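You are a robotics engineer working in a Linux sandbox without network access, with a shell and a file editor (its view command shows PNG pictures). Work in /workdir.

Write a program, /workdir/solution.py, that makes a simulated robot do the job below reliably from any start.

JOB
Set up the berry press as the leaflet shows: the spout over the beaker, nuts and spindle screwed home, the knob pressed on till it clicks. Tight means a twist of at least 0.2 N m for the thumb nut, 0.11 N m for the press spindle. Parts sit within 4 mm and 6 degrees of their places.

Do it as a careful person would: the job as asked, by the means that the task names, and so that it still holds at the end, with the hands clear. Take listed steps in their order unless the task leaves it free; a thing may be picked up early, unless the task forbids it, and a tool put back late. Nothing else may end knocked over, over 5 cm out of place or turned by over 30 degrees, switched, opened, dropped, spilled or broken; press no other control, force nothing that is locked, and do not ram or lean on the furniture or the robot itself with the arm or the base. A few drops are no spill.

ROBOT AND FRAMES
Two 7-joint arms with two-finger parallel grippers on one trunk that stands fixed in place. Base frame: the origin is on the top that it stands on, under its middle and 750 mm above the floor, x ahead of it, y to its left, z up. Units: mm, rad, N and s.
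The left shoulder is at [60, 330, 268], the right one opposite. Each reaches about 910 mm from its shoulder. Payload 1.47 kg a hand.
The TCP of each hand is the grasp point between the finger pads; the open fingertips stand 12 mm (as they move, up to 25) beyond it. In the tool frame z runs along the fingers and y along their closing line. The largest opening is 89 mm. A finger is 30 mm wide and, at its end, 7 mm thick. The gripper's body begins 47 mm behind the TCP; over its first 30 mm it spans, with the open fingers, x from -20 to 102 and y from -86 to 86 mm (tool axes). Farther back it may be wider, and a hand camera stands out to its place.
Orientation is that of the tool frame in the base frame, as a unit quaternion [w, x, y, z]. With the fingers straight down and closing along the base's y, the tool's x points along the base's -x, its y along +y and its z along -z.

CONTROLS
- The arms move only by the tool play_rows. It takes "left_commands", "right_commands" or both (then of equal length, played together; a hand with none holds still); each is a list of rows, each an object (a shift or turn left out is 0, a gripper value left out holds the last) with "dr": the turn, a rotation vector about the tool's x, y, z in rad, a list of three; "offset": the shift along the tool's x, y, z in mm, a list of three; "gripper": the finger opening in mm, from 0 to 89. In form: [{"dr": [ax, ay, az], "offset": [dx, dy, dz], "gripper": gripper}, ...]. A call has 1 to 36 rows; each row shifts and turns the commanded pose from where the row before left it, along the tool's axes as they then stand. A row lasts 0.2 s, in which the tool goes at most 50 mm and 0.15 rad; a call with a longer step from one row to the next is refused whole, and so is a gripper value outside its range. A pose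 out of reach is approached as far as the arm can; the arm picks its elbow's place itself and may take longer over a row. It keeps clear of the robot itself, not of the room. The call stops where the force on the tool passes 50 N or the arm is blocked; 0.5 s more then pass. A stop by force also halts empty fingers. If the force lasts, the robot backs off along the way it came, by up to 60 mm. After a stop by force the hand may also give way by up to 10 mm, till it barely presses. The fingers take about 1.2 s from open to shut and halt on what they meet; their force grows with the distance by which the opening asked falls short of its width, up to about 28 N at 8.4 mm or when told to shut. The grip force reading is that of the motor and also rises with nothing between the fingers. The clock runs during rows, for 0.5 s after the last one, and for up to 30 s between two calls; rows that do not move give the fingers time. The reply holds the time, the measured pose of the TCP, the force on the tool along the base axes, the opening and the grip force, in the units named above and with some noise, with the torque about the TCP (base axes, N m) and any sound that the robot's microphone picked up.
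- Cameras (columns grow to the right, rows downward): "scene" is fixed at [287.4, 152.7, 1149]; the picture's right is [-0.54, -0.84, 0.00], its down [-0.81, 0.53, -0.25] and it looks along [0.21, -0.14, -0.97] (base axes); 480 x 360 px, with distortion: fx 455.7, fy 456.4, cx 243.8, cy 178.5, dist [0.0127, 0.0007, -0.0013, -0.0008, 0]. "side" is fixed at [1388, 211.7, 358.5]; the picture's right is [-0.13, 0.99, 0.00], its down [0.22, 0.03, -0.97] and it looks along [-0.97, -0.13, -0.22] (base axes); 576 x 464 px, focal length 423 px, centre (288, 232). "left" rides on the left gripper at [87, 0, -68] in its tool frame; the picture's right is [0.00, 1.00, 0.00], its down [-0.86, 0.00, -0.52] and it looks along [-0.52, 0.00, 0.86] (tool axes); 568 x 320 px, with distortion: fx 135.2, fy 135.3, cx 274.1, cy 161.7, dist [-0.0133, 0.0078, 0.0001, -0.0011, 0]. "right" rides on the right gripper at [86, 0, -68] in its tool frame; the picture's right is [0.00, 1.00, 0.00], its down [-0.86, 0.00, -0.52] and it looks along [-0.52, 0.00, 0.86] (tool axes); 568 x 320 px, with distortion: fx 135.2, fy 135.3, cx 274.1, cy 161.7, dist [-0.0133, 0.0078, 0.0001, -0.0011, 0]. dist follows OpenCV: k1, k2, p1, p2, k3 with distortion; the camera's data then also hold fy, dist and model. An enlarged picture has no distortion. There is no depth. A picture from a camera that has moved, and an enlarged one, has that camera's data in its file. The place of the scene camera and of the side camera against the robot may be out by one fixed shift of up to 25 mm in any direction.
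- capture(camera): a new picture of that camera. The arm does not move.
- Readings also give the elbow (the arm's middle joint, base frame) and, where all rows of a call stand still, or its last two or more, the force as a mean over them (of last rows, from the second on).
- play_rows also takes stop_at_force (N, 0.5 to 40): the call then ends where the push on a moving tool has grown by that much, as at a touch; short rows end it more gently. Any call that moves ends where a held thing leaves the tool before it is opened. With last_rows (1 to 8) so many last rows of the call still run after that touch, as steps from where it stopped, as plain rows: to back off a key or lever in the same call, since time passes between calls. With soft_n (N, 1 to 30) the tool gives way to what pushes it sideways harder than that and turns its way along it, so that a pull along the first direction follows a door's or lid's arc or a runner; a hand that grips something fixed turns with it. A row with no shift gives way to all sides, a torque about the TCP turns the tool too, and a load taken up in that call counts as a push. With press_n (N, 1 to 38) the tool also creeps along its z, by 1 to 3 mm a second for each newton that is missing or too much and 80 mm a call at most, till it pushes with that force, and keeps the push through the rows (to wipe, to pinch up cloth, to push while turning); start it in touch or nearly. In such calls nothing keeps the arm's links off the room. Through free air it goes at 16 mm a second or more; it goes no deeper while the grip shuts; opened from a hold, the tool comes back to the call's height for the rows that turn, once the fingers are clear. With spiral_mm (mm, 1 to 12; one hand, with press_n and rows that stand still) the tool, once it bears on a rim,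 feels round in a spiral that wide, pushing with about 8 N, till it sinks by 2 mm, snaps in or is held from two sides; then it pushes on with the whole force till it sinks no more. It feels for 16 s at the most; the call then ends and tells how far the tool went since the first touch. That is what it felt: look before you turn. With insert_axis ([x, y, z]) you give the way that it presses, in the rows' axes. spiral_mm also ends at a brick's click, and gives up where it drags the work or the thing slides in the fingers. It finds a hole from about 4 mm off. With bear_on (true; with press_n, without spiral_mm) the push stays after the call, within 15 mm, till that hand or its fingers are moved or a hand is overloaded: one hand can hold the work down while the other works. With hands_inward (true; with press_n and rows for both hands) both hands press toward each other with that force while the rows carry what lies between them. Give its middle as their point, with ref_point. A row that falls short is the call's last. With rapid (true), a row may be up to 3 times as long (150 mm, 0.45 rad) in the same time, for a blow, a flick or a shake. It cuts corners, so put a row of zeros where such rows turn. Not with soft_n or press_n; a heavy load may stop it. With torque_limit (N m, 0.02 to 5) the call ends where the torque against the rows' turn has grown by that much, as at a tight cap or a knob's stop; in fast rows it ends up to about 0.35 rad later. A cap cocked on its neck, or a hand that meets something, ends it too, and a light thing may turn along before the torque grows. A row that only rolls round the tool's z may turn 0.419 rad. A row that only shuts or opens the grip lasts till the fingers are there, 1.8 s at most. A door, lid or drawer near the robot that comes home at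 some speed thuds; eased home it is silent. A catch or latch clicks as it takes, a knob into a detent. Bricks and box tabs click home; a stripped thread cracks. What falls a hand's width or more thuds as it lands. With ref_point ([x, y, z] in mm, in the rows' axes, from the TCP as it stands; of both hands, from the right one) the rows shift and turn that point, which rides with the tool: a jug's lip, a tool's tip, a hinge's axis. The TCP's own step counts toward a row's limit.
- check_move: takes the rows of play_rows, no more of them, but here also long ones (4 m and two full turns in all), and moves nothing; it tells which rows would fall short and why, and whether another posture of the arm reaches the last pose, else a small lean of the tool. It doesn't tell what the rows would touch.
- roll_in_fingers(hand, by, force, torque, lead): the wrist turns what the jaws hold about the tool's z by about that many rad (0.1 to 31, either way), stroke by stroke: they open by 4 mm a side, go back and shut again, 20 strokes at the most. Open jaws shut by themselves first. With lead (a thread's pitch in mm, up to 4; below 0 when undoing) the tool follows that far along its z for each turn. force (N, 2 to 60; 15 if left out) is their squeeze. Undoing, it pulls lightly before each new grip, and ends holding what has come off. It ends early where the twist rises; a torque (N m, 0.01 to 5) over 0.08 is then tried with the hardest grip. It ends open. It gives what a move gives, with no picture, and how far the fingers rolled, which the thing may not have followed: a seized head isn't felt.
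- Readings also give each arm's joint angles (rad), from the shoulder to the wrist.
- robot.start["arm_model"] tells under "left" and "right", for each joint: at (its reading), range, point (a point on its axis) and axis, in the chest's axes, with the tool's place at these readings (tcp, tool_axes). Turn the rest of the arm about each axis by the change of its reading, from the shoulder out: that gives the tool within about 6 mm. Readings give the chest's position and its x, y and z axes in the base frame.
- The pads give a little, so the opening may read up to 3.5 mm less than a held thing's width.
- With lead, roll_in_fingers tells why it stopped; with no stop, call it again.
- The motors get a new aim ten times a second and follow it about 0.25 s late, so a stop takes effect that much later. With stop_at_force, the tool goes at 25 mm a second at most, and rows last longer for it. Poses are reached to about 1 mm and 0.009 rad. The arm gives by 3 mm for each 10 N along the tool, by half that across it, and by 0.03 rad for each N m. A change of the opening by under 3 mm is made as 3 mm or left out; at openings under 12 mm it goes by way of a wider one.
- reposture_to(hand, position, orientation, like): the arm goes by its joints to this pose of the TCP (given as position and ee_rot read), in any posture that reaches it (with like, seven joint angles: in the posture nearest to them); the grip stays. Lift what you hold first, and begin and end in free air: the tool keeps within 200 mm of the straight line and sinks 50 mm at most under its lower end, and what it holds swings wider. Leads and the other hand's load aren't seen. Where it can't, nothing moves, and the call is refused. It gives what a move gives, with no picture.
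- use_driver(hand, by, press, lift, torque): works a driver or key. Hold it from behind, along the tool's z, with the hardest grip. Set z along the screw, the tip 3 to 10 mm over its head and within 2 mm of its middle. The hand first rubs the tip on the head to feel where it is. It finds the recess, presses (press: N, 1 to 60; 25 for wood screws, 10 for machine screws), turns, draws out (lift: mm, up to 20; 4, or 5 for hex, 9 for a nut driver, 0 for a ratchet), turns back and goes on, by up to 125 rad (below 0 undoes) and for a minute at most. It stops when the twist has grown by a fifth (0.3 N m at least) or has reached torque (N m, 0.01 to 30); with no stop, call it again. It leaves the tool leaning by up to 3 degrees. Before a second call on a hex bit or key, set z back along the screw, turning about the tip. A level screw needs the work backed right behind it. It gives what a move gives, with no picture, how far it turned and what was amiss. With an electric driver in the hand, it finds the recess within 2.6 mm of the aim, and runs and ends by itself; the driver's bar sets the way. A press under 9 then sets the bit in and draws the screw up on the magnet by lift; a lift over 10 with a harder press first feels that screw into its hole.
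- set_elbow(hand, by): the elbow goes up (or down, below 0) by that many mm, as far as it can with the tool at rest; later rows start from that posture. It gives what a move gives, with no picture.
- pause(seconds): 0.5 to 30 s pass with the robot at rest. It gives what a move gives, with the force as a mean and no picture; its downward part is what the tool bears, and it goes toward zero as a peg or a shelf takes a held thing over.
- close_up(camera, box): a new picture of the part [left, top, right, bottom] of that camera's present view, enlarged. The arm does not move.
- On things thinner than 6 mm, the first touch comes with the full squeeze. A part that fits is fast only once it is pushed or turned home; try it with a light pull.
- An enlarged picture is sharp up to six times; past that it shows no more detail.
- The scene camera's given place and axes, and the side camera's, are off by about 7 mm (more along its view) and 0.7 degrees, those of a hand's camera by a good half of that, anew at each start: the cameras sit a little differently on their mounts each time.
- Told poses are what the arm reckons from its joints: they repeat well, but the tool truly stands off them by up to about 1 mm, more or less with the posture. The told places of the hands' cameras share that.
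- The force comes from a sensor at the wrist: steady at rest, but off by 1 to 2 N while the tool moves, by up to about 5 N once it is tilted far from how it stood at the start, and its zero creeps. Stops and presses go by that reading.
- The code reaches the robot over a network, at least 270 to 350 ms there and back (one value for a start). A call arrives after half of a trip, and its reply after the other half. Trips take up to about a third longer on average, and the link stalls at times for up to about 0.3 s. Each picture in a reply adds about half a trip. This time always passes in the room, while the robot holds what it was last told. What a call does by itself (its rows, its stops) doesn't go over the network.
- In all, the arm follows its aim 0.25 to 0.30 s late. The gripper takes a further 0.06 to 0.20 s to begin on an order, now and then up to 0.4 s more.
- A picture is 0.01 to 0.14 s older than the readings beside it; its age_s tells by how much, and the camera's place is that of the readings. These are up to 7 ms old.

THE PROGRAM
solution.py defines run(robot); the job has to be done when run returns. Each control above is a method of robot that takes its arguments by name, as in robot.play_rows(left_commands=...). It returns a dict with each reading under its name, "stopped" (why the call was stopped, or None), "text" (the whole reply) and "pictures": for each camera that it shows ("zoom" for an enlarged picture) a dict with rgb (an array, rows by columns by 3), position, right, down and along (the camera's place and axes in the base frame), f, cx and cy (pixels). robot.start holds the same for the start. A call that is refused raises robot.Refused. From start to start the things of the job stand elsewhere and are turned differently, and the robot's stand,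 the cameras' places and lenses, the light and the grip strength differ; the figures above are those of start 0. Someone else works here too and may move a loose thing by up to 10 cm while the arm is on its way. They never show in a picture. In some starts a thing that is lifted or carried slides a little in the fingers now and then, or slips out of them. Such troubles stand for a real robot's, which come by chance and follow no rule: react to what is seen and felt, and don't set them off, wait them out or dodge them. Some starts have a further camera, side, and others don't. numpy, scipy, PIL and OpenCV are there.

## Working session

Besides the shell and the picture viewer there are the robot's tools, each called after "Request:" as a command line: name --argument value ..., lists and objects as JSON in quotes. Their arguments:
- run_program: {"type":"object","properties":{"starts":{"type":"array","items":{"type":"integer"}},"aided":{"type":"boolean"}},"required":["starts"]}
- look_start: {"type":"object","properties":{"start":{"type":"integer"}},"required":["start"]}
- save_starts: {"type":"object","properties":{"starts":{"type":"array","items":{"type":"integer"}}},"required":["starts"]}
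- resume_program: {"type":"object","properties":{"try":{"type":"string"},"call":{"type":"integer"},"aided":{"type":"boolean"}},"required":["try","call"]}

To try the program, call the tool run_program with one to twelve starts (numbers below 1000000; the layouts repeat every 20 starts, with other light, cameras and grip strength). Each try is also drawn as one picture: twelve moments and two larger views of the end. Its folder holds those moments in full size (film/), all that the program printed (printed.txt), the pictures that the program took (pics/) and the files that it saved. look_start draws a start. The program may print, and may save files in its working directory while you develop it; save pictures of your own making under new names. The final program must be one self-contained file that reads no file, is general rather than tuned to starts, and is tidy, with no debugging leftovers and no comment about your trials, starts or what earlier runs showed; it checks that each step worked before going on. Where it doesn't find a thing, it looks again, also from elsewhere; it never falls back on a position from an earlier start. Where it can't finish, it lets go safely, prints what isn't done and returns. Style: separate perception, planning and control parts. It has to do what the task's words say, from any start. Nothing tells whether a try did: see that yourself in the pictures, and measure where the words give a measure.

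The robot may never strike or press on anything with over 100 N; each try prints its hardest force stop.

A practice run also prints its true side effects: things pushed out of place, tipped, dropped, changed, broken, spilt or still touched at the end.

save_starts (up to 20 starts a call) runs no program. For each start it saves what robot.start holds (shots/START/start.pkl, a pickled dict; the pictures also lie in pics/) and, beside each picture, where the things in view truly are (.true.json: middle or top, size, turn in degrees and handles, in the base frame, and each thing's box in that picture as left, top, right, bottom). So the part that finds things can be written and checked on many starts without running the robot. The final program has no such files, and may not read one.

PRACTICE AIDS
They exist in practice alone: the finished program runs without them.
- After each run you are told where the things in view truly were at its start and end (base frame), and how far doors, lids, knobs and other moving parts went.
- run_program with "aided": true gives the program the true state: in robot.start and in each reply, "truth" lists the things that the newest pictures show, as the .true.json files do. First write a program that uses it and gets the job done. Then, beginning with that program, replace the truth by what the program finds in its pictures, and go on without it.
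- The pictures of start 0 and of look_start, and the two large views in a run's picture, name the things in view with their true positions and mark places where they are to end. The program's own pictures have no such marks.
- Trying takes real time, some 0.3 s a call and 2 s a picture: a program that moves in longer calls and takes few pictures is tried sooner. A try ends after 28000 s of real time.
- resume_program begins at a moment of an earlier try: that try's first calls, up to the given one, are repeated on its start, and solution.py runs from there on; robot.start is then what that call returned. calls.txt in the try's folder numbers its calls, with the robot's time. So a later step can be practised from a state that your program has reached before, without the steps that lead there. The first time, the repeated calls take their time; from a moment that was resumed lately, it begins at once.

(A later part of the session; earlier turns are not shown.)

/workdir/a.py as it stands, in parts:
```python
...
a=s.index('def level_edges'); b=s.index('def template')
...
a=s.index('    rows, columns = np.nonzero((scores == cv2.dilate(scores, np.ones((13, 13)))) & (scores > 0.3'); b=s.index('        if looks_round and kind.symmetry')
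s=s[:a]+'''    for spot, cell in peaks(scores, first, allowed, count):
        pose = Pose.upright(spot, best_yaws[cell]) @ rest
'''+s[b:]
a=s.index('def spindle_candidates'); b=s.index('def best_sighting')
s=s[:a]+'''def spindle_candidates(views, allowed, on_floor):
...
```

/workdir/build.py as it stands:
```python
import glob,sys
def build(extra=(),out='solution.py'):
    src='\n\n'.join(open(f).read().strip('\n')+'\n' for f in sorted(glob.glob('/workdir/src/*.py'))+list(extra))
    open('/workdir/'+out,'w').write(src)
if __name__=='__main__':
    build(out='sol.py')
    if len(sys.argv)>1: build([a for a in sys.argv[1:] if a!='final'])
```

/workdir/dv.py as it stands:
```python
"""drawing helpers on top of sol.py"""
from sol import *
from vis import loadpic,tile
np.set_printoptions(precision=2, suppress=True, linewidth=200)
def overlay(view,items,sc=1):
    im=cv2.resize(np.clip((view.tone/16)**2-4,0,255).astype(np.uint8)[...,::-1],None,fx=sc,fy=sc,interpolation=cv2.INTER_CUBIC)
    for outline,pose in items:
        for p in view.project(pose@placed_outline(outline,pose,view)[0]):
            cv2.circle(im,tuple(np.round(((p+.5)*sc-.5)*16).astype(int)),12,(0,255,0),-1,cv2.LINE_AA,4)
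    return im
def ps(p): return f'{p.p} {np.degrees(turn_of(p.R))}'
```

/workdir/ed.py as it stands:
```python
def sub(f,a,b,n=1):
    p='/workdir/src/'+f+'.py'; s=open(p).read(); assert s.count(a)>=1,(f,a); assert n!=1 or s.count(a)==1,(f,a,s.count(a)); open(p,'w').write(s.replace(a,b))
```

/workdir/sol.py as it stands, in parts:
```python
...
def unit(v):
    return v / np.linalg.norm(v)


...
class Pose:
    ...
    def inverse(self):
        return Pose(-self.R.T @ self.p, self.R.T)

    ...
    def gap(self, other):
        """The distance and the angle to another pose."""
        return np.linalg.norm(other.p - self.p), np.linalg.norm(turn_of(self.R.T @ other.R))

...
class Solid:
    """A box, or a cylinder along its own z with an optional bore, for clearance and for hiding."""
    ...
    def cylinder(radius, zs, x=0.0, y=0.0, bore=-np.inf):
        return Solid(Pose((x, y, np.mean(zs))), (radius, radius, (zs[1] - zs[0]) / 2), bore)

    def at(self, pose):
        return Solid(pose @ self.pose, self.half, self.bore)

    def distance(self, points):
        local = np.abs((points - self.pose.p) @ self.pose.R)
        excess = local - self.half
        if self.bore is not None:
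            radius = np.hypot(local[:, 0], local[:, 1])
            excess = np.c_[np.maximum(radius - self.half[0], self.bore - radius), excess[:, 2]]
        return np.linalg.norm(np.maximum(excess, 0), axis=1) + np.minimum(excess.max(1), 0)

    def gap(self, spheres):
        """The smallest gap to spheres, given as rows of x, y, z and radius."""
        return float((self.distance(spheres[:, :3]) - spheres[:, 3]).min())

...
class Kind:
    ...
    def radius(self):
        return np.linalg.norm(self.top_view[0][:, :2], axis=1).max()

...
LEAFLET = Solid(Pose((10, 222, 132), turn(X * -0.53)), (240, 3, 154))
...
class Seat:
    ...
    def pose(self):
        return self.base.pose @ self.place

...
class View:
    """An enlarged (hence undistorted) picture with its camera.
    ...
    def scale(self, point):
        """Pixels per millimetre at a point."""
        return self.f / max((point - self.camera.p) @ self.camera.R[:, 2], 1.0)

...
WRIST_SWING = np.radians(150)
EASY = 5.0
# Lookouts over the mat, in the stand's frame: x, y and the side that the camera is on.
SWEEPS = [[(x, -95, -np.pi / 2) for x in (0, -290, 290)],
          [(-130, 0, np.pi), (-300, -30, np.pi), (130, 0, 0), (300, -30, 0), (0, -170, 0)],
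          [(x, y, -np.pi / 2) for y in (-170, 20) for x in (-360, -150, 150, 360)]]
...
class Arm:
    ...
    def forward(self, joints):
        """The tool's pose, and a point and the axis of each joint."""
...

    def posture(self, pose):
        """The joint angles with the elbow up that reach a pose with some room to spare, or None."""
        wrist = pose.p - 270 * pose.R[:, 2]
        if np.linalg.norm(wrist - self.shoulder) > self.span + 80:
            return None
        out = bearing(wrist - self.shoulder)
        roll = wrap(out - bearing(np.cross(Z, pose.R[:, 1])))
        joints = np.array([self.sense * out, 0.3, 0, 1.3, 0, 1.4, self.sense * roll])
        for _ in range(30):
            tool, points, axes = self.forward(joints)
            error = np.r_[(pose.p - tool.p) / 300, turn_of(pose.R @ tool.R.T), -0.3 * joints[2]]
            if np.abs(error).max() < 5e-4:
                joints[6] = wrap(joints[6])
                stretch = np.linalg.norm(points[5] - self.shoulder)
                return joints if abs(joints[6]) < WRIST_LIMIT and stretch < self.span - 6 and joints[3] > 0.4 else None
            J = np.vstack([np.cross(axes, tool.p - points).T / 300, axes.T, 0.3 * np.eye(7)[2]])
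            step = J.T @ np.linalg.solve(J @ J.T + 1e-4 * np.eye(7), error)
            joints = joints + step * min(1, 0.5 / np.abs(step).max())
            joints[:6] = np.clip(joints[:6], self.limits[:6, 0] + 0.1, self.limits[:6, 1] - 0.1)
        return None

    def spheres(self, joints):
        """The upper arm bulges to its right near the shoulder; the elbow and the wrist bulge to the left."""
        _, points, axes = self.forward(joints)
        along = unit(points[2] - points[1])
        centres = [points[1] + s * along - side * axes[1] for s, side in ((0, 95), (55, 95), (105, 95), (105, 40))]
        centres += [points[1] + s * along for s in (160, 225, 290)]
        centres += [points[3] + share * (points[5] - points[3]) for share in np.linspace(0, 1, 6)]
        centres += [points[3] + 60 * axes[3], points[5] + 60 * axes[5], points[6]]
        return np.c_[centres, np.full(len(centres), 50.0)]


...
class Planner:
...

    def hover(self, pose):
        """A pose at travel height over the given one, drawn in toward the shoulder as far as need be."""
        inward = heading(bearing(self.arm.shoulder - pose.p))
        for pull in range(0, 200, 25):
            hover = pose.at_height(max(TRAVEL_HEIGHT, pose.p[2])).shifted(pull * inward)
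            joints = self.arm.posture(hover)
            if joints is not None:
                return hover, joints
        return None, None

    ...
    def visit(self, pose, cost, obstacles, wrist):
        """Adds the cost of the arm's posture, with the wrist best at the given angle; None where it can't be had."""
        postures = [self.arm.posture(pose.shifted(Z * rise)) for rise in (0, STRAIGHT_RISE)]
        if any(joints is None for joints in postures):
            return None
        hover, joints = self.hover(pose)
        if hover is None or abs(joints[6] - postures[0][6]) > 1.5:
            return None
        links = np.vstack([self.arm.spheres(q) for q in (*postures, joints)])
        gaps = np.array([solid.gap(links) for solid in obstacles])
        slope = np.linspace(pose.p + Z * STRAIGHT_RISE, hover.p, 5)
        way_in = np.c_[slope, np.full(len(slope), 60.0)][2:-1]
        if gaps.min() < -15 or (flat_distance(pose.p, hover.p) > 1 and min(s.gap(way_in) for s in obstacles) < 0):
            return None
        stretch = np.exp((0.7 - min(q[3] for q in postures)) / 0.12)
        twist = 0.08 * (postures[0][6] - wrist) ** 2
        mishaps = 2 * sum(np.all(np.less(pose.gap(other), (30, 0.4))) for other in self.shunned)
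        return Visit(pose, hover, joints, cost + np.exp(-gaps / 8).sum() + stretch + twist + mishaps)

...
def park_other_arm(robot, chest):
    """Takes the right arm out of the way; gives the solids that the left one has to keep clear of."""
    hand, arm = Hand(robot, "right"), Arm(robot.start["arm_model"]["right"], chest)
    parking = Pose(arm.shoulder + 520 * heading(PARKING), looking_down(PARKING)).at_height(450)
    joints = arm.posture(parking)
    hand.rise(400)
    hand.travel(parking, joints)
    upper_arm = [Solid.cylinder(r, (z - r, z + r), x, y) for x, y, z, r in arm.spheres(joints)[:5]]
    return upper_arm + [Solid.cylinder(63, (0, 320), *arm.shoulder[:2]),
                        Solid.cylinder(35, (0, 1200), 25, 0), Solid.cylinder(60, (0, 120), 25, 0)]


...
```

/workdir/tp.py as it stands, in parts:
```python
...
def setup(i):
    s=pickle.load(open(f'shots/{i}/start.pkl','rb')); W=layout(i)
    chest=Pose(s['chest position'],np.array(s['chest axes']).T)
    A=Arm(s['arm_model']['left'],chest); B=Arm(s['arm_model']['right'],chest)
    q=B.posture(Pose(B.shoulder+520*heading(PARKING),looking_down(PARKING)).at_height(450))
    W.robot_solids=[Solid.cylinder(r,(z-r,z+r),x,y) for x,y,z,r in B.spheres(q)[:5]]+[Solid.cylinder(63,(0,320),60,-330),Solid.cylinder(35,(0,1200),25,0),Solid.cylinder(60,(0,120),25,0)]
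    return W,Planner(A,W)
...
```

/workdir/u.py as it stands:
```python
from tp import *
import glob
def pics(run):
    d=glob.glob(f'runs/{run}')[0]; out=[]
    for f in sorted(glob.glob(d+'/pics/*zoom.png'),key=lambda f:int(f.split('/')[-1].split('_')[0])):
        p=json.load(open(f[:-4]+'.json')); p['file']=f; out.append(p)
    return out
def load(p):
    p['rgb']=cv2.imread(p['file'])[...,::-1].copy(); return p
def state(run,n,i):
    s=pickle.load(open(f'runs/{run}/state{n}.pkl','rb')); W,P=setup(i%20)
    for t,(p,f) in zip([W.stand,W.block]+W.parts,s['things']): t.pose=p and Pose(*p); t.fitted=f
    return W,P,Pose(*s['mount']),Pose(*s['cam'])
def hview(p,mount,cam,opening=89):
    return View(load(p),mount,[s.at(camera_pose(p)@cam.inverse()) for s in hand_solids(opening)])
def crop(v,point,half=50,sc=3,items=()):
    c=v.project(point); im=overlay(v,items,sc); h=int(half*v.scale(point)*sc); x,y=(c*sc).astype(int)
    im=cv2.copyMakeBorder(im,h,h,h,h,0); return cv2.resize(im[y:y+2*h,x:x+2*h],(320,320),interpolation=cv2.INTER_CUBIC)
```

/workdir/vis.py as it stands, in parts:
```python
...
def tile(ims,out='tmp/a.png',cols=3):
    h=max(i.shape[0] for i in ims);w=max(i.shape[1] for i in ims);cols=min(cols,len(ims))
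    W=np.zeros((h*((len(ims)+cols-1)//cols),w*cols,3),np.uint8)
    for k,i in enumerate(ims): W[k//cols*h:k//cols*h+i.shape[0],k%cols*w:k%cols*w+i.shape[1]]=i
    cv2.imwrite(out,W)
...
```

Request:
run_program --starts '[1,5,6,7,9,11]' --aided true

```text
start 1: the program ran to its end; ended at 92 s after 85 calls; force stops 0; side effects: none; picture: runs/027_start1/film.png
truly, at the start (base frame, mm): juice beaker middle [486.0, -123.0, 32.0], turned -179.0 degrees; juice pan middle [224.0, -314.0, 24.0], turned -40.0 degrees; currant basket middle [151.0, -186.0, 42.0], turned 59.0 degrees; pressing plate middle [805.0, 197.0, 30.0], turned 157.0 degrees; cross beam middle [508.0, 327.0, 19.0], turned -40.0 degrees; thumb nut middle [484.0, 187.0, 20.0], turned 43.0 degrees; thumb nut middle [711.0, 77.0, 20.0], turned 116.0 degrees; press spindle middle [455.0, 276.0, 22.0], turned 108.0 degrees; star knob middle [651.0, 169.0, 25.0], turned 122.0 degrees; press leaflet middle [226.0, 242.0, 133.0], turned 46.0 degrees; press stand middle [414.0, 53.0, 101.0], turned 45.0 degrees; press work board middle [435.0, 32.0, 17.0], turned 45.0 degrees
truly, at the end (base frame, mm): juice beaker middle [486.0, -123.0, 32.0], turned -179.0 degrees; juice pan middle [224.0, -314.0, 24.0], turned -40.0 degrees; currant basket middle [151.0, -186.0, 42.0], turned 59.0 degrees; pressing plate middle [805.0, 197.0, 30.0], turned 157.0 degrees; cross beam middle [508.0, 327.0, 19.0], turned -40.0 degrees; thumb nut middle [484.0, 187.0, 20.0], turned 43.0 degrees; thumb nut middle [711.0, 77.0, 20.0], turned 116.0 degrees; press spindle middle [455.0, 276.0, 22.0], turned 108.0 degrees; star knob middle [651.0, 169.0, 25.0], turned 122.0 degrees
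9.05  56.45]
  j [1.28 0.89 0.05] leaf None gaps [114.08  82.53  66.54  46.96  53.61]
  j [1.28 0.9  0.05] leaf None gaps [114.08  81.95  65.2   45.58  51.71]
  j [1.28 0.92 0.05] leaf None gaps [114.08  81.09  63.21  43.49  48.85]
  j [1.29 0.94 0.05] leaf None gaps [114.16  80.46  61.61  41.76  46.39]
  j [1.29 0.97 0.05] leaf None gaps [114.16  79.36  58.99  39.    42.53]
  j [1.29 0.98 0.05] leaf None gaps [114.16  78.78  57.59  37.52  40.45]
  j [1.29 1.   0.05] leaf None gaps [114.16  78.25  56.3   36.15  38.51]
  j [ 1.31  1.03 -0.01] leaf None gaps [116.23  79.77  56.38  34.82  34.69]
  j [ 1.31  1.04 -0.01] leaf None gaps [116.23  79.14  54.78  33.09  32.15]
  j [1.31 1.06 0.  ] leaf None gaps [116.06  78.2   52.74  30.97  29.17]
  j [ 1.31  1.08 -0.  ] leaf None gaps [116.23  77.77  51.32  29.29  26.47]
  j [ 1.31  1.1  -0.  ] leaf None gaps [116.06  77.01  49.66  27.58  24.04]
  j [ 1.31  1.13 -0.  ] leaf None gaps [116.06  76.18  47.5   25.17  20.32]
  j [ 1.31  1.15 -0.  ] leaf None gaps [116.06  75.57  45.88  23.34  17.46]
  j [ 1.31  1.17 -0.  ] leaf None gaps [116.23  75.16  44.45  21.58  14.43]
  j [ 1.31  1.18 -0.  ] leaf None gaps [116.06  74.53  43.06  20.12  12.28]
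  j [1.31 1.2  0.01] leaf None gaps [115.9   73.93  41.76  18.76  10.28]
az -21 None
  j [ 0.38  0.5  -0.02] leaf None gaps [ 31.08  27.52  51.81  61.96 101.55]
  j [ 0.37  0.71 -0.01] leaf None gaps [30.64 16.53 34.5  42.94 76.24]
  j [ 0.37  0.8  -0.01] leaf None gaps [30.47 11.7  26.66 34.25 64.73]
  j [ 0.37  0.83 -0.01] leaf None gaps [30.47 10.27 24.27 31.61 61.21]
  j [ 0.37  0.84 -0.01] leaf None gaps [30.29  9.43 23.01 30.22 59.39]
  j [ 0.37  0.87 -0.01] leaf None gaps [30.12  7.91 20.58 27.55 55.85]
  j [ 0.37  0.88 -0.01] leaf None gaps [30.47  7.28 19.18 25.96 53.71]
  j [ 0.37  0.9  -0.01] leaf None gaps [30.29  6.23 17.54 24.16 51.33]
  j [ 0.37  0.92 -0.01] leaf None gaps [30.29  5.13 15.64 22.06 48.54]
  j [ 0.37  0.94 -0.01] leaf None gaps [30.12  3.99 13.81 20.04 45.87]
  j [ 0.37  0.96 -0.01] leaf None gaps [30.29  3.05 12.   18.02 43.18]
  j [ 0.37  0.98 -0.01] leaf None gaps [30.12  2.07 10.44 16.3  40.89]
  j [ 0.37  1.   -0.  ] leaf None gaps [30.12  0.99  8.51 14.16 38.06]
  j [ 0.37  1.02 -0.01] leaf None gaps [30.12  0.18  7.03 12.53 35.89]
  j [ 0.37  1.04 -0.01] leaf None gaps [30.12 -1.04  4.81 10.07 32.64]
a move was cut short: stopped (left hand): the arm was blocked (upper arm on something outside); the commanded pose is now the measured one

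start 5: the program ran to its end; ended at 88 s after 86 calls; force stops 0; side effects: none; picture: runs/027_start5/film.png
truly, at the start (base frame, mm): juice beaker middle [127.0, -202.0, 32.0], turned -166.0 degrees; juice pan middle [233.0, -71.0, 24.0], turned 45.0 degrees; currant basket middle [380.0, -220.0, 42.0], turned -100.0 degrees; pressing plate middle [788.0, 220.0, 30.0], turned -82.0 degrees; cross beam middle [540.0, 356.0, 19.0], turned -52.0 degrees; thumb nut middle [503.0, -124.0, 20.0], turned -40.0 degrees; thumb nut middle [707.0, 286.0, 20.0], turned 17.0 degrees; press spindle middle [477.0, 296.0, 22.0], turned 135.0 degrees; star knob middle [608.0, -8.0, 25.0], turned -112.0 degrees; press leaflet middle [226.0, 242.0, 133.0], turned 46.0 degrees; press stand middle [414.0, 53.0, 101.0], turned 45.0 degrees; press work board middle [435.0, 32.0, 17.0], turned 45.0 degrees
truly, at the end (base frame, mm): juice beaker middle [127.0, -202.0, 32.0], turned -166.0 degrees; juice pan middle [233.0, -71.0, 24.0], turned 45.0 degrees; currant basket middle [380.0, -220.0, 42.0], turned -100.0 degrees; pressing plate middle [788.0, 220.0, 30.0], turned -82.0 degrees; cross beam middle [540.0, 356.0, 19.0], turned -52.0 degrees; thumb nut middle [503.0, -124.0, 20.0], turned -40.0 degrees; thumb nut middle [707.0, 286.0, 20.0], turned 17.0 degrees; press spindle middle [477.0, 296.0, 22.0], turned 135.0 degrees; star knob middle [608.0, -8.0, 25.0], turned -112.0 degrees
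 0.04] leaf None gaps [91.54 59.67 49.16 40.97 58.37]
  j [1.03 0.86 0.04] leaf None gaps [91.73 59.09 47.65 39.38 56.35]
  j [1.03 0.88 0.04] leaf None gaps [91.54 57.91 45.32 37.15 53.68]
  j [1.03 0.9  0.04] leaf None gaps [91.73 57.21 43.5  35.25 51.26]
  j [1.03 0.92 0.04] leaf None gaps [91.36 55.94 41.24 33.14 48.84]
  j [1.03 0.94 0.04] leaf None gaps [91.73 55.46 39.57 31.3  46.42]
  j [1.03 0.96 0.04] leaf None gaps [91.73 54.43 37.2  28.91 43.48]
  j [1.03 0.98 0.04] leaf None gaps [91.54 53.31 34.89 26.66 40.8 ]
  j [1.03 1.   0.04] leaf None gaps [91.54 52.24 32.32 24.06 37.6 ]
  j [1.03 1.02 0.04] leaf None gaps [91.54 51.52 30.58 22.29 35.43]
  j [1.03 1.04 0.04] leaf None gaps [91.73 50.94 28.81 20.39 33.  ]
  j [1.03 1.06 0.04] leaf None gaps [91.73 50.01 26.48 18.01 30.08]
  j [1.03 1.08 0.04] leaf None gaps [91.54 49.19 24.72 16.28 28.06]
  j [1.03 1.1  0.04] leaf None gaps [91.73 48.66 22.98 14.39 25.64]
  j [1.03 1.12 0.04] leaf None gaps [91.54 47.6  20.55 11.96 22.75]
  j [1.03 1.14 0.04] leaf None gaps [91.73 47.08 18.76  9.98 20.23]
  j [1.03 1.16 0.04] leaf None gaps [91.54 46.18 16.66  7.88 17.76]
  j [1.03 1.18 0.04] leaf None gaps [91.73 45.65 14.73  5.73 15.02]
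  j [1.03 1.2  0.04] leaf None gaps [91.36 44.79 13.08  4.17 13.35]
az -10 None
  j [ 0.18  0.5  -0.01] leaf None gaps [ 14.89  18.17  47.99  61.12 104.58]
  j [ 0.18  0.69 -0.01] leaf None gaps [14.58  8.94 33.77 44.49 81.23]
  j [ 0.18  0.8  -0.01] leaf None gaps [14.58  3.62 25.28 34.58 67.21]
  j [ 0.18  0.82 -0.01] leaf None gaps [14.43  2.5  23.57 32.6  64.42]
  j [ 0.18  0.84 -0.01] leaf None gaps [14.58  1.5  21.85 30.58 61.54]
  j [ 0.18  0.86 -0.01] leaf None gaps [14.43  0.21 19.87 28.29 58.28]
  j [ 0.18  0.88 -0.01] leaf None gaps [14.58 -0.44 18.71 26.92 56.32]
  j [ 0.18  0.9  -0.  ] leaf None gaps [14.43 -1.84 16.53 24.4  52.74]
  j [ 0.18  0.92 -0.01] leaf None gaps [14.58 -2.6  15.19 22.83 50.48]
  j [ 0.18  0.94 -0.01] leaf None gaps [14.43 -3.89 13.16 20.48 47.13]
  j [ 0.18  0.96 -0.01] leaf None gaps [14.58 -4.76 11.63 18.69 44.55]
  j [ 0.18  0.98 -0.  ] leaf None gaps [14.43 -5.7  10.18 17.02 42.16]
  j [ 0.18  0.99 -0.01] leaf None gaps [14.43 -6.63  8.64 15.23 39.58]
  j [ 0.18  1.02 -0.  ] leaf None gaps [14.43 -7.71  6.84 13.13 36.56]
  j [ 0.18  1.04 -0.01] leaf None gaps [14.43 -8.79  5.03 11.02 33.51]
a move was cut short: stopped (left hand): the arm was blocked (upper arm on something outside); the commanded pose is now the measured one

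start 6: the program ran to its end; ended at 83 s after 79 calls; force stops 0; side effects: none; picture: runs/027_start6/film.png
truly, at the start (base frame, mm): juice beaker middle [313.0, -187.0, 32.0], turned -168.0 degrees; juice pan middle [233.0, -71.0, 24.0], turned 45.0 degrees; currant basket middle [152.0, -203.0, 42.0], turned -36.0 degrees; pressing plate middle [764.0, 138.0, 30.0], turned -76.0 degrees; cross beam middle [620.0, 289.0, 19.0], turned 82.0 degrees; thumb nut middle [439.0, -118.0, 20.0], turned -118.0 degrees; thumb nut middle [698.0, 62.0, 20.0], turned 123.0 degrees; press spindle middle [629.0, 138.0, 22.0], turned 141.0 degrees; star knob middle [534.0, 179.0, 25.0], turned -63.0 degrees; press leaflet middle [226.0, 242.0, 133.0], turned 46.0 degrees; press stand middle [414.0, 53.0, 101.0], turned 45.0 degrees; press work board middle [435.0, 32.0, 17.0], turned 45.0 degrees
truly, at the end (base frame, mm): juice beaker middle [313.0, -187.0, 32.0], turned -168.0 degrees; juice pan middle [233.0, -71.0, 24.0], turned 45.0 degrees; currant basket middle [152.0, -203.0, 42.0], turned -36.0 degrees; pressing plate middle [764.0, 138.0, 30.0], turned -76.0 degrees; cross beam middle [620.0, 289.0, 19.0], turned 82.0 degrees; thumb nut middle [439.0, -118.0, 20.0], turned -118.0 degrees; thumb nut middle [698.0, 62.0, 20.0], turned 123.0 degrees; press spindle middle [629.0, 138.0, 22.0], turned 141.0 degrees; star knob middle [534.0, 179.0, 25.0], turned -63.0 degrees
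gaps [68.6  40.98 40.89 40.92 65.78]
  j [0.78 0.81 0.  ] leaf None gaps [68.6  39.24 37.52 37.56 61.71]
  j [0.78 0.84 0.  ] leaf None gaps [68.6  37.94 34.96 35.   58.62]
  j [0.79 0.86 0.  ] leaf None gaps [68.7  37.15 33.25 33.26 56.52]
  j [0.78 0.88 0.  ] leaf None gaps [68.6  35.84 30.72 30.76 53.55]
  j [0.78 0.9  0.  ] leaf None gaps [68.6  34.79 28.54 28.58 50.95]
  j [0.79 0.92 0.  ] leaf None gaps [68.7  34.22 27.24 27.25 49.34]
  j [0.79 0.94 0.  ] leaf None gaps [68.7  33.23 25.15 25.16 46.86]
  j [0.79 0.96 0.  ] leaf None gaps [68.7  32.11 22.75 22.76 44.02]
  j [0.78 0.98 0.  ] leaf None gaps [68.6  30.83 20.08 20.12 40.93]
  j [0.78 0.99 0.  ] leaf None gaps [68.6  30.27 18.82 18.86 39.45]
  j [0.78 1.02 0.  ] leaf None gaps [68.6  28.88 15.67 15.71 35.76]
  j [0.78 1.04 0.01] leaf None gaps [68.22 27.99 14.22 14.37 34.29]
  j [0.78 1.06 0.01] leaf None gaps [68.41 27.31 12.32 12.42 31.97]
  j [0.78 1.07 0.01] leaf None gaps [68.22 26.38 10.44 10.59 29.9 ]
  j [0.78 1.1  0.  ] leaf None gaps [68.6  25.57  7.8   7.84 26.63]
  j [0.78 1.12 0.01] leaf None gaps [68.41 24.69  5.92  6.02 24.59]
a move was cut short: stopped (left hand): the arm was blocked (upper arm on something outside); the commanded pose is now the measured one
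az 0 None
  j [ 0.02  0.5  -0.03] leaf None gaps [  2.76  12.89  46.5   61.46 108.21]
  j [ 0.01  0.7  -0.02] leaf None gaps [ 2.36  4.05 32.67 44.97 84.12]
  j [ 0.01  0.8  -0.02] leaf None gaps [ 2.29 -0.56 25.27 36.24 71.25]
  j [ 0.01  0.81 -0.02] leaf None gaps [ 2.29 -1.47 23.79 34.5  68.68]
  j [ 0.01  0.84 -0.02] leaf None gaps [ 2.29 -2.48 22.13 32.57 65.8 ]
  j [ 0.01  0.86 -0.02] leaf None gaps [ 2.29 -3.5  20.47 30.62 62.9 ]
  j [ 0.01  0.87 -0.02] leaf None gaps [ 2.29 -4.34 19.11 29.03 60.53]
  j [ 0.01  0.9  -0.02] leaf None gaps [ 2.15 -5.61 17.09 26.7  57.07]
  j [ 0.01  0.92 -0.02] leaf None gaps [ 2.15 -6.8  15.13 24.43 53.66]
  j [ 0.01  0.94 -0.02] leaf None gaps [ 2.15 -7.7  13.65 22.71 51.08]
  j [ 0.01  0.96 -0.01] leaf None gaps [ 2.02 -8.69 12.08 20.92 48.39]
  j [ 0.01  0.98 -0.01] leaf None gaps [ 2.15 -9.71 10.33 18.87 45.28]
  j [ 0.01  0.99 -0.02] leaf None gaps [  2.15 -10.31   9.33  17.71  43.52]
  j [ 0.01  1.02 -0.02] leaf None gaps [  2.15 -11.58   7.22  15.29  39.84]
  j [ 0.01  1.04 -0.01] leaf None gaps [  2.15 -12.6    5.54  13.34  36.88]
a move was cut short: stopped (left hand): the arm was blocked (upper arm on something outside); the commanded pose is now the measured one

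start 7: the program ran to its end; ended at 70 s after 62 calls; force stops 0; side effects: none; picture: runs/027_start7/film.png
truly, at the start (base frame, mm): juice beaker middle [579.0, -47.0, 32.0], turned -151.0 degrees; juice pan middle [136.0, -158.0, 24.0], turned 128.0 degrees; currant basket middle [270.0, -290.0, 42.0], turned -148.0 degrees; pressing plate middle [795.0, 171.0, 30.0], turned 65.0 degrees; cross beam middle [537.0, 320.0, 19.0], turned 134.0 degrees; thumb nut middle [544.0, 210.0, 20.0], turned -9.0 degrees; thumb nut middle [689.0, 69.0, 20.0], turned 65.0 degrees; press spindle middle [571.0, 171.0, 22.0], turned 57.0 degrees; star knob middle [664.0, 312.0, 25.0], turned 109.0 degrees; press leaflet middle [226.0, 242.0, 133.0], turned 46.0 degrees; press stand middle [414.0, 53.0, 101.0], turned 45.0 degrees; press work board middle [435.0, 32.0, 17.0], turned 45.0 degrees; spinner lid middle [503.0, 649.0, 156.0], turned to -0.0 degrees (shut 0.0, open 100.0)
truly, at the end (base frame, mm): juice beaker middle [579.0, -47.0, 32.0], turned -151.0 degrees; juice pan middle [136.0, -158.0, 24.0], turned 128.0 degrees; currant basket middle [270.0, -290.0, 42.0], turned -148.0 degrees; pressing plate middle [795.0, 171.0, 30.0], turned 65.0 degrees; cross beam middle [537.0, 320.0, 19.0], turned 134.0 degrees; thumb nut middle [544.0, 210.0, 20.0], turned -9.0 degrees; thumb nut middle [689.0, 69.0, 20.0], turned 65.0 degrees; press spindle middle [571.0, 171.0, 22.0], turned 57.0 degrees; star knob middle [664.0, 312.0, 25.0], turned 109.0 degrees
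truly, parts that move: spinner lid turns from 0 (shut) to 100 (open) degrees: -0 at the start, -0 to -0 on the way, -0 at the end
az -32 None
  j [0.55 0.5  0.01] leaf None gaps [ 47.    38.78  57.82  64.29 100.47]
  j [0.55 0.69 0.02] leaf None gaps [46.81 28.08 39.97 45.89 76.85]
  j [0.55 0.79 0.02] leaf None gaps [46.81 22.76 30.62 36.08 64.5 ]
  j [0.55 0.81 0.02] leaf None gaps [46.81 21.75 28.8  34.17 62.11]
  j [0.55 0.83 0.02] leaf None gaps [46.81 20.63 26.78 32.05 59.45]
  j [0.55 0.86 0.02] leaf None gaps [46.81 19.04 23.87 29.01 55.65]
  j [0.55 0.88 0.02] leaf None gaps [46.81 18.15 22.22 27.28 53.49]
  j [0.55 0.9  0.01] leaf None gaps [47.   17.45 20.7  25.67 51.45]
  j [0.55 0.92 0.02] leaf None gaps [46.81 16.02 18.2  23.09 48.27]
  j [0.55 0.93 0.02] leaf None gaps [47.   15.54 17.06 21.87 46.74]
  j [0.55 0.96 0.02] leaf None gaps [46.81 14.28 14.84 19.59 43.93]
  j [0.55 0.98 0.02] leaf None gaps [46.81 13.22 12.76 17.42 41.25]
  j [0.55 1.   0.02] leaf None gaps [46.81 12.07 10.47 15.04 38.31]
  j [0.55 1.01 0.02] leaf None gaps [46.81 11.37  9.07 13.59 36.52]
  j [0.55 1.04 0.02] leaf None gaps [46.63  9.97  6.43 10.87 33.2 ]
  j [0.55 1.05 0.02] leaf None gaps [46.81  9.52  5.26  9.64 31.68]
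a move was cut short: stopped (left hand): the arm was blocked (upper arm on something outside); the commanded pose is now the measured one
az 6 None
  j [-0.09  0.5  -0.02] leaf None gaps [ -4.03  10.22  45.55  61.7  110.51]
  j [-0.1   0.7  -0.02] leaf None gaps [-4.21  1.84 32.13 45.85 86.81]
  j [-0.1   0.8  -0.02] leaf None gaps [-4.21 -2.74 24.58 37.11 73.64]
  j [-0.09  0.82 -0.02] leaf None gaps [-4.09 -3.5  23.26 35.56 71.28]
  j [-0.1   0.84 -0.02] leaf None gaps [-4.21 -4.47 21.69 33.8  68.63]
  j [-0.1   0.86 -0.02] leaf None gaps [-4.33 -5.44 20.11 32.03 65.97]
  j [-0.1   0.88 -0.02] leaf None gaps [-4.21 -6.37 18.5  30.17 63.12]
  j [-0.1   0.9  -0.02] leaf None gaps [-4.21 -7.43 16.72 28.16 60.05]
  j [-0.1   0.92 -0.02] leaf None gaps [-4.21 -8.1  15.58 26.86 58.08]
  j [-0.1   0.94 -0.02] leaf None gaps [-4.21 -9.22 13.69 24.73 54.82]
a move was cut short: stopped (left hand): the arm was blocked (upper arm on something outside); the commanded pose is now the measured one

start 9: the program ran to its end; ended at 87 s after 83 calls; force stops 0; side effects: none; picture: runs/027_start9/film.png
truly, at the start (base frame, mm): juice beaker middle [177.0, -190.0, 32.0], turned -138.0 degrees; juice pan middle [233.0, -71.0, 24.0], turned 45.0 degrees; currant basket middle [226.0, -293.0, 42.0], turned 149.0 degrees; pressing plate middle [715.0, 293.0, 30.0], turned 92.0 degrees; cross beam middle [590.0, 272.0, 19.0], turned 135.0 degrees; thumb nut middle [718.0, 82.0, 20.0], turned -81.0 degrees; thumb nut middle [529.0, 236.0, 20.0], turned -94.0 degrees; press spindle middle [602.0, -29.0, 22.0], turned -47.0 degrees; star knob middle [614.0, 363.0, 25.0], turned 88.0 degrees; press leaflet middle [226.0, 242.0, 133.0], turned 46.0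 degrees; press stand middle [414.0, 53.0, 101.0], turned 45.0 degrees; press work board middle [435.0, 32.0, 17.0], turned 45.0 degrees; spinner lid middle [503.0, 649.0, 156.0], turned to -0.0 degrees (shut 0.0, open 100.0)
truly, at the end (base frame, mm): juice beaker middle [177.0, -190.0, 32.0], turned -138.0 degrees; juice pan middle [233.0, -71.0, 24.0], turned 45.0 degrees; currant basket middle [226.0, -293.0, 42.0], turned 149.0 degrees; pressing plate middle [715.0, 293.0, 30.0], turned 92.0 degrees; cross beam middle [590.0, 272.0, 19.0], turned 135.0 degrees; thumb nut middle [718.0, 82.0, 20.0], turned -81.0 degrees; thumb nut middle [529.0, 236.0, 20.0], turned -94.0 degrees; press spindle middle [602.0, -29.0, 22.0], turned -47.0 degrees; star knob middle [614.0, 363.0, 25.0], turned 88.0 degrees
truly, parts that move: spinner lid turns from 0 (shut) to 100 (open) degrees: -0 at the start, -0 to -0 on the way, -0 at the end
0.38  0.84 -0.02] leaf None gaps [31.08  9.87 23.03 30.3  59.3 ]
  j [ 0.38  0.86 -0.02] leaf None gaps [31.08  8.98 21.51 28.62 57.07]
  j [ 0.38  0.88 -0.02] leaf None gaps [31.08  7.61 19.17 26.03 53.63]
  j [ 0.38  0.89 -0.02] leaf None gaps [31.25  7.24 18.37 25.13 52.43]
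  j [ 0.38  0.92 -0.02] leaf None gaps [31.08  5.78 15.99 22.52 48.98]
  j [ 0.38  0.94 -0.02] leaf None gaps [31.08  4.79 14.26 20.61 46.43]
  j [ 0.38  0.96 -0.02] leaf None gaps [31.08  3.81 12.52 18.69 43.89]
  j [ 0.38  0.98 -0.02] leaf None gaps [31.08  2.72 10.59 16.56 41.06]
  j [ 0.38  1.   -0.02] leaf None gaps [31.08  1.64  8.65 14.42 38.23]
  j [ 0.38  1.01 -0.02] leaf None gaps [31.08  0.93  7.35 12.99 36.33]
  j [ 0.38  1.04 -0.02] leaf None gaps [31.08 -0.34  5.03 10.43 32.95]
a move was cut short: stopped (left hand): the arm was blocked (upper arm on something outside); the commanded pose is now the measured one
az -52 None
  j [0.89 0.49 0.03] leaf None gaps [ 78.57  65.64  75.45  72.   100.9 ]
  j [0.89 0.7  0.03] leaf None gaps [79.04 54.89 55.32 51.98 76.23]
  j [0.89 0.79 0.03] leaf None gaps [79.04 49.9  45.59 42.36 64.53]
  j [0.89 0.82 0.03] leaf None gaps [79.23 48.6  42.7  39.44 60.93]
  j [0.89 0.84 0.03] leaf None gaps [79.23 47.79 41.04 37.79 58.94]
  j [0.89 0.86 0.03] leaf None gaps [79.04 46.3  38.22 35.06 55.7 ]
  j [0.89 0.87 0.03] leaf None gaps [79.23 45.89 37.09 33.87 54.21]
  j [0.89 0.89 0.03] leaf None gaps [79.23 45.   35.21 32.01 51.96]
  j [0.89 0.91 0.03] leaf None gaps [79.23 43.98 33.01 29.82 49.34]
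  j [0.89 0.94 0.03] leaf None gaps [79.23 42.93 30.71 27.53 46.6 ]
  j [0.89 0.95 0.03] leaf None gaps [79.23 41.99 28.62 25.45 44.1 ]
  j [0.89 0.97 0.04] leaf None gaps [78.85 40.74 26.4  23.36 41.74]
  j [0.89 1.   0.04] leaf None gaps [79.04 39.83 24.   20.9  38.75]
  j [0.89 1.02 0.03] leaf None gaps [79.04 38.8  21.59 18.49 35.9 ]
  j [0.89 1.04 0.03] leaf None gaps [79.04 38.06 19.81 16.71 33.79]
  j [0.89 1.06 0.03] leaf None gaps [79.04 37.08 17.4  14.3  30.96]
  j [0.89 1.08 0.03] leaf None gaps [79.23 36.6  15.85 12.67 28.99]
  j [0.89 1.1  0.03] leaf None gaps [79.23 35.62 13.35 10.16 26.05]
  j [0.89 1.12 0.03] leaf None gaps [79.23 34.98 11.69  8.48 24.11]
  j [0.89 1.14 0.03] leaf None gaps [79.04 33.91  9.19  6.03 21.34]
  j [0.89 1.16 0.03] leaf None gaps [79.23 33.46  7.57  4.31 19.29]
a move was cut short: stopped (left hand): the arm was blocked (upper arm on something outside); the commanded pose is now the measured one

start 11: the program ran to its end; ended at 71 s after 67 calls; force stops 0; side effects: none; picture: runs/027_start11/film.png
truly, at the start (base frame, mm): juice beaker middle [466.0, -105.0, 32.0], turned -23.0 degrees; juice pan middle [233.0, -71.0, 24.0], turned 45.0 degrees; currant basket middle [316.0, -309.0, 42.0], turned 139.0 degrees; pressing plate middle [779.0, 220.0, 30.0], turned -18.0 degrees; cross beam middle [538.0, 347.0, 19.0], turned 39.0 degrees; thumb nut middle [639.0, 22.0, 20.0], turned -76.0 degrees; thumb nut middle [682.0, 148.0, 20.0], turned 172.0 degrees; press spindle middle [660.0, 330.0, 22.0], turned -47.0 degrees; star knob middle [525.0, 188.0, 25.0], turned -9.0 degrees; press leaflet middle [226.0, 242.0, 133.0], turned 46.0 degrees; press stand middle [414.0, 53.0, 101.0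], turned 45.0 degrees; press work board middle [435.0, 32.0, 17.0], turned 45.0 degrees
truly, at the end (base frame, mm): juice beaker middle [466.0, -105.0, 32.0], turned -23.0 degrees; juice pan middle [233.0, -71.0, 24.0], turned 45.0 degrees; currant basket middle [316.0, -309.0, 42.0], turned 139.0 degrees; pressing plate middle [779.0, 220.0, 30.0], turned -18.0 degrees; cross beam middle [538.0, 347.0, 19.0], turned 39.0 degrees; thumb nut middle [639.0, 22.0, 20.0], turned -76.0 degrees; thumb nut middle [682.0, 148.0, 20.0], turned 172.0 degrees; press spindle middle [660.0, 330.0, 22.0], turned -47.0 degrees; star knob middle [525.0, 188.0, 25.0], turned -9.0 degrees
az -10 None
  j [ 0.18  0.5  -0.01] leaf None gaps [ 14.83  18.45  48.38  61.51 105.03]
  j [ 0.18  0.7  -0.01] leaf None gaps [14.52  8.89 33.63 44.26 80.79]
  j [ 0.18  0.8  -0.01] leaf None gaps [14.67  3.99 25.7  34.98 67.64]
  j [ 0.18  0.81 -0.01] leaf None gaps [14.52  3.07 24.31 33.38 65.39]
  j [ 0.18  0.84 -0.01] leaf None gaps [14.67  1.86 22.27 30.99 61.96]
  j [ 0.18  0.86 -0.01] leaf None gaps [14.52  0.73 20.53 28.98 59.12]
  j [ 0.18  0.88 -0.01] leaf None gaps [14.67 -0.33 18.71 26.84 56.06]
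  j [ 0.18  0.9  -0.01] leaf None gaps [14.67 -1.36 17.03 24.89 53.28]
  j [ 0.18  0.92 -0.01] leaf None gaps [14.67 -2.33 15.43 23.04 50.63]
  j [ 0.18  0.94 -0.01] leaf None gaps [14.67 -3.41 13.66 20.97 47.67]
  j [ 0.18  0.95 -0.01] leaf None gaps [14.52 -4.2  12.47 19.6  45.72]
  j [ 0.18  0.98 -0.  ] leaf None gaps [14.52 -5.43 10.42 17.22 42.3 ]
  j [ 0.18  1.   -0.  ] leaf None gaps [14.52 -6.62  8.45 14.93 39.  ]
a move was cut short: stopped (left hand): the arm was blocked (upper arm on something outside); the commanded pose is now the measured one
az 12 None
  j [-0.2   0.5  -0.01] leaf None gaps [-10.38   8.49  45.63  63.03 114.37]
  j [-0.2   0.7  -0.01] leaf None gaps [-10.38   0.52  32.45  47.81  91.24]
  j [-0.2   0.8  -0.01] leaf None gaps [-10.38  -3.79  25.11  39.59  78.73]
  j [-0.2   0.82 -0.01] leaf None gaps [-10.38  -4.68  23.56  37.87  76.11]
  j [-0.2   0.84 -0.01] leaf None gaps [-10.38  -5.64  21.91  36.06  73.34]
  j [-0.21  0.86 -0.01] leaf None gaps [-10.49  -6.52  20.4   34.44  70.9 ]
  j [-0.21  0.88 -0.01] leaf None gaps [-10.49  -7.49  18.71  32.6   68.08]
  j [-0.2   0.9  -0.01] leaf None gaps [-10.38  -8.26  17.33  31.04  65.68]
  j [-0.21  0.92 -0.01] leaf None gaps [-10.49  -9.36  15.44  29.03  62.64]
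  j [-0.21  0.94 -0.01] leaf None gaps [-10.49 -10.16  14.03  27.51  60.3 ]
  j [-0.21  0.96 -0.01] leaf None gaps [-10.49 -11.25  12.09  25.42  57.12]
  j [-0.21  0.97 -0.01] leaf None gaps [-10.49 -11.92  10.91  24.15  55.17]
  j [-0.2   1.   -0.01] leaf None gaps [-10.38 -13.25   8.51  21.53  51.13]
  j [-0.21  1.02 -0.01] leaf None gaps [-10.49 -14.08   7.04  20.02  48.85]
  j [-0.21  1.04 -0.  ] leaf None gaps [-10.59 -15.11   5.21  18.14  46.  ]
a move was cut short: stopped (left hand): the arm was blocked (upper arm on something outside); the commanded pose is now the measured one
```

```bash
cd /workdir && cat > t9.py <<'E'
from u import *
ims=[]
W,P=setup(1); L=LEAFLET.at(W.stand.pose)
for i in (1,5,6,7,9,11):
    ps_=pics(f'027_start{i}'); log=pickle.load(open(f'runs/027_start{i}/log.pkl','rb'))
    segs=[]; 
    for q,_,_ in log:
        if not segs or q[1]<segs[-1][-1][1]-0.1: segs.append([])
        segs[-1].append(q)
    k=0
    for s in segs:
        ref=cv2.imread(ps_[k]['file'],0).astype(np.float32); k+=1; out=[]
        pts=cv2.goodFeaturesToTrack(ref.astype(np.uint8),400,0.02,6)
        v=View(load(dict(ps_[k]))); 
        ray=np.c_[(pts[:,0]-v.centre)/v.f,np.ones(len(pts))]@v.camera.R.T; n=L.pose.R[:,1]
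        hit=v.camera.p+ray*(((L.pose.p-v.camera.p)@n)/(ray@n))[:,None]; loc=L.pose.inverse()@hit
        pts=pts[(np.abs(loc[:,0]+10)<195)&(np.abs(loc[:,2])<140)]
        for q in s:
            im=cv2.imread(ps_[k]['file'],0); k+=1
            p2,st,err=cv2.calcOpticalFlowPyrLK(ref.astype(np.uint8),im,pts,None,winSize=(15,15))
            ok=(st[:,0]>0)&(err[:,0]<7); d=np.linalg.norm(np.median((p2-pts)[ok,0],0))/v.scale(L.pose.p) if ok.sum()>4 else -1
            sp=P.arm.spheres(q); g=L.distance(sp[:,:3])-sp[:,3]
            out.append((q[1],d,g[0],g[1],g[2],g[3]))
        out=np.array(out); f=np.nonzero(out[:,1]>0.15)[0]
        print(i,'az %.0f'%-np.degrees(s[0][0]),'first',out[f[0]] if len(f) else None,'last',out[-1])
    ims.append(cv2.imread(ps_[k-1]['file']))
tile(ims[:3],'tmp/a.png',3)
E
python3 t9.py
```

```text
1 az -74 first None last [  1.2    0.   115.9   73.93  41.76  18.76]
1 az -22 first [ 0.96  0.38 30.29  3.05 12.   18.02] last [ 1.04  0.58 30.12 -1.04  4.81 10.07]
5 az -59 first [ 1.16  0.26 91.39 46.09 16.69  7.95] last [ 1.2   2.4  91.21 44.69 13.1   4.25]
5 az -10 first [ 0.98  0.51 14.29 -5.62 10.39 17.15] last [ 1.04  0.59 14.29 -8.71  5.24 11.15]Traceback (most recent call last):
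  File "/workdir/t9.py", line 21, in <module>
    ok=(st[:,0]>0)&(err[:,0]<7); d=np.linalg.norm(np.median((p2-pts)[ok,0],0))/v.scale(L.pose.p) if ok.sum()>4 else -1
        ~~^^^^^
TypeError: 'NoneType' object is not subscriptable
```

```bash
cd /workdir && sed -i 's/            p2,st,err=cv2/            if len(pts)==0: out.append((q[1],-1,0,0,0,0)); continue\n            p2,st,err=cv2/; s/400,0.02,6/1500,0.005,5/' t9.py && python3 t9.py
```

```text
1 az -74 first None last [  1.2    0.   115.9   73.93  41.76  18.76]
1 az -22 first [ 0.96  0.38 30.29  3.05 12.   18.02] last [ 1.04  0.59 30.12 -1.04  4.81 10.07]
5 az -59 first [ 1.16  0.25 91.39 46.09 16.69  7.95] last [ 1.2   2.43 91.21 44.69 13.1   4.25]
5 az -10 first [ 0.98  0.51 14.29 -5.62 10.39 17.15] last [ 1.04  0.59 14.29 -8.71  5.24 11.15]
6 az -45 first None last [ 1.12 -1.    0.    0.    0.    0.  ]
6 az -1 first None last [ 1.04 -1.    0.    0.    0.    0.  ]
7 az -32 first [ 0.98  0.26 46.45 12.93 12.68 17.28] last [ 1.05  0.49 46.45  9.23  5.19  9.5 ]
7 az 5 first None last [ 0.94  0.   -4.57 -9.39 13.72 24.57]
9 az -22 first [ 1.04  0.63 30.73 -0.53  5.11 10.38] last [ 1.04  0.63 30.73 -0.53  5.11 10.38]
9 az -51 first [ 1.14  0.33 78.69 33.6   9.07  5.94] last [ 1.16  0.36 78.88 33.15  7.44  4.21]
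11 az -10 first None last [ 1. -1.  0.  0.  0.  0.]
11 az 12 first None last [ 1.04 -1.    0.    0.    0.    0.  ]
```

```bash
cd /workdir && python3 - <<'E'
from ed import sub
sub('30_plan','''        """The upper arm bulges to its right near the shoulder; the elbow and the wrist bulge to the left."""
        _, points, axes = self.forward(joints)
        along = unit(points[2] - points[1])
        centres = [points[1] + s * along - side * axes[1] for s, side in ((0, 95), (55, 95), (105, 95), (105, 40))]
        centres += [points[1] + s * along for s in (160, 225, 290)]
        centres += [points[3] + share * (points[5] - points[3]) for share in np.linspace(0, 1, 6)]
        centres += [points[3] + 60 * axes[3], points[5] + 60 * axes[5], points[6]]
        return np.c_[centres, np.full(len(centres), 50.0)]''','''        """The upper arm bulges to its right near the shoulder; the elbow and the wrist bulge to the left."""
        _, points, axes = self.forward(joints)
        along = unit(points[2] - points[1])
        upper = [np.r_[points[1] + s * along - side * axes[1], radius] for s, side, radius in UPPER_ARM]
        lower = [points[3] + share * (points[5] - points[3]) for share in np.linspace(0, 1, 6)]
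        lower += [points[3] + 60 * axes[3], points[5] + 60 * axes[5], points[6]]
        return np.vstack([upper, np.c_[lower, np.full(len(lower), 42.0)]])''')
sub('30_plan','''EASY = 5.0
''','''EASY = 5.0
# Spheres round the upper arm, with a margin: how far along it, how far to its right, and the radius.
UPPER_ARM = ((20, 90, 42), (105, 95, 67), (105, 40, 63), (160, 0, 55), (225, 0, 50), (290, 0, 50))
''')
sub('30_plan','''    def hover(self, pose):''','''    def posture(self, pose):
        """The joint angles for a pose, if the arm reaches it and stays clear of the leaflet's top; else None."""
        joints, stand = self.arm.posture(pose), self.workplace.stand.pose
        if joints is None or (stand and LEAFLET.at(stand).gap(self.arm.spheres(joints)) < 0):
            return None
        return joints

    def hover(self, pose):''')
sub('30_plan','''            joints = self.arm.posture(hover)''','''            joints = self.posture(hover)''')
sub('30_plan','''postures = [self.arm.posture(pose.shifted''','''postures = [self.posture(pose.shifted''')
sub('30_plan','gaps.min() < -15 or','gaps.min() < 0 or')
sub('30_plan','np.exp(-gaps / 8).sum() + stretch','np.exp(-gaps / 6).sum() + stretch')
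sub('60_job','''[Solid.cylinder(r, (z - r, z + r), x, y) for x, y, z, r in arm.spheres(joints)[:5]]''','''[Solid.cylinder(50, (z - 50, z + 50), x, y) for x, y, z, _ in arm.spheres(joints)[:4]]''')
E
sed -i 's/Solid.cylinder(r,(z-r,z+r),x,y) for x,y,z,r in B.spheres(q)\[:5\]/Solid.cylinder(50,(z-50,z+50),x,y) for x,y,z,r in B.spheres(q)[:4]/' tp.py x_res.py
python3 build.py; (python3 tp.py 0 1 2 3 4 5 6 7 8 9 > tmp/o1 & python3 tp.py 10 11 12 13 14 15 16 17 18 19 > tmp/o2; wait; cat tmp/o1 tmp/o2)
```

```text
0 ndle STOP w12/24 lean 0 1.0+2.4+0.1 8.3s
1  nut STOP w27/42 lean 15 1.2+5.5+0.0 |  nut STOP w27/42 lean 15 1.2+0.2+0.0 | ndle STOP w12/19 lean 15 3.2+3.6+0.0 11.9s
2 ndle STOP w12/24 lean 0 1.0+1.1+0.3 8.0s
3 beam  w26/41 lean 15 4.2+1.1+0.6 | ndle STOP w25/37 lean 0 0.0+0.2+0.4 6.3s
4 ndle STOP w25/37 lean 0 0.0+0.1+0.1 4.0s
5 ndle STOP w25/37 lean 15 1.2+1.1+0.2 6.2s
6  nut STOP w27/42 lean 15 1.2+0.2+0.0 7.3s
7  nut STOP w27/42 lean 15 1.2+0.1+0.0 6.4s
8 ndle STOP w12/24 lean 0 1.0+2.1+0.1 5.1s
9  nut STOP w27/42 lean 15 1.2+0.3+0.0 6.9s
10  5.7s
11 beam  w26/41 lean 30 5.5+1.3+0.5 5.5s
12 ndle STOP w12/24 lean 15 2.2+4.5+0.0 5.9s
13 ndle  w25/37 lean 25 0.6+3.2+1.3 3.5s
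14  nut STOP w27/42 lean 15 1.2+0.4+0.0 | ndle STOP w25/37 lean 0 0.0+0.1+0.4 8.8s
15  nut STOP w27/42 lean 15 1.2+1.1+0.0 | ndle STOP w12/24 lean 15 2.2+4.8+0.2 10.6s
16 ndle  w25/37 lean 25 0.6+3.5+1.3 5.0s
17 ndle STOP w12/24 lean 15 2.2+6.0+0.0 6.6s
18 ndle NONE 16.7s
19  3.7s
```

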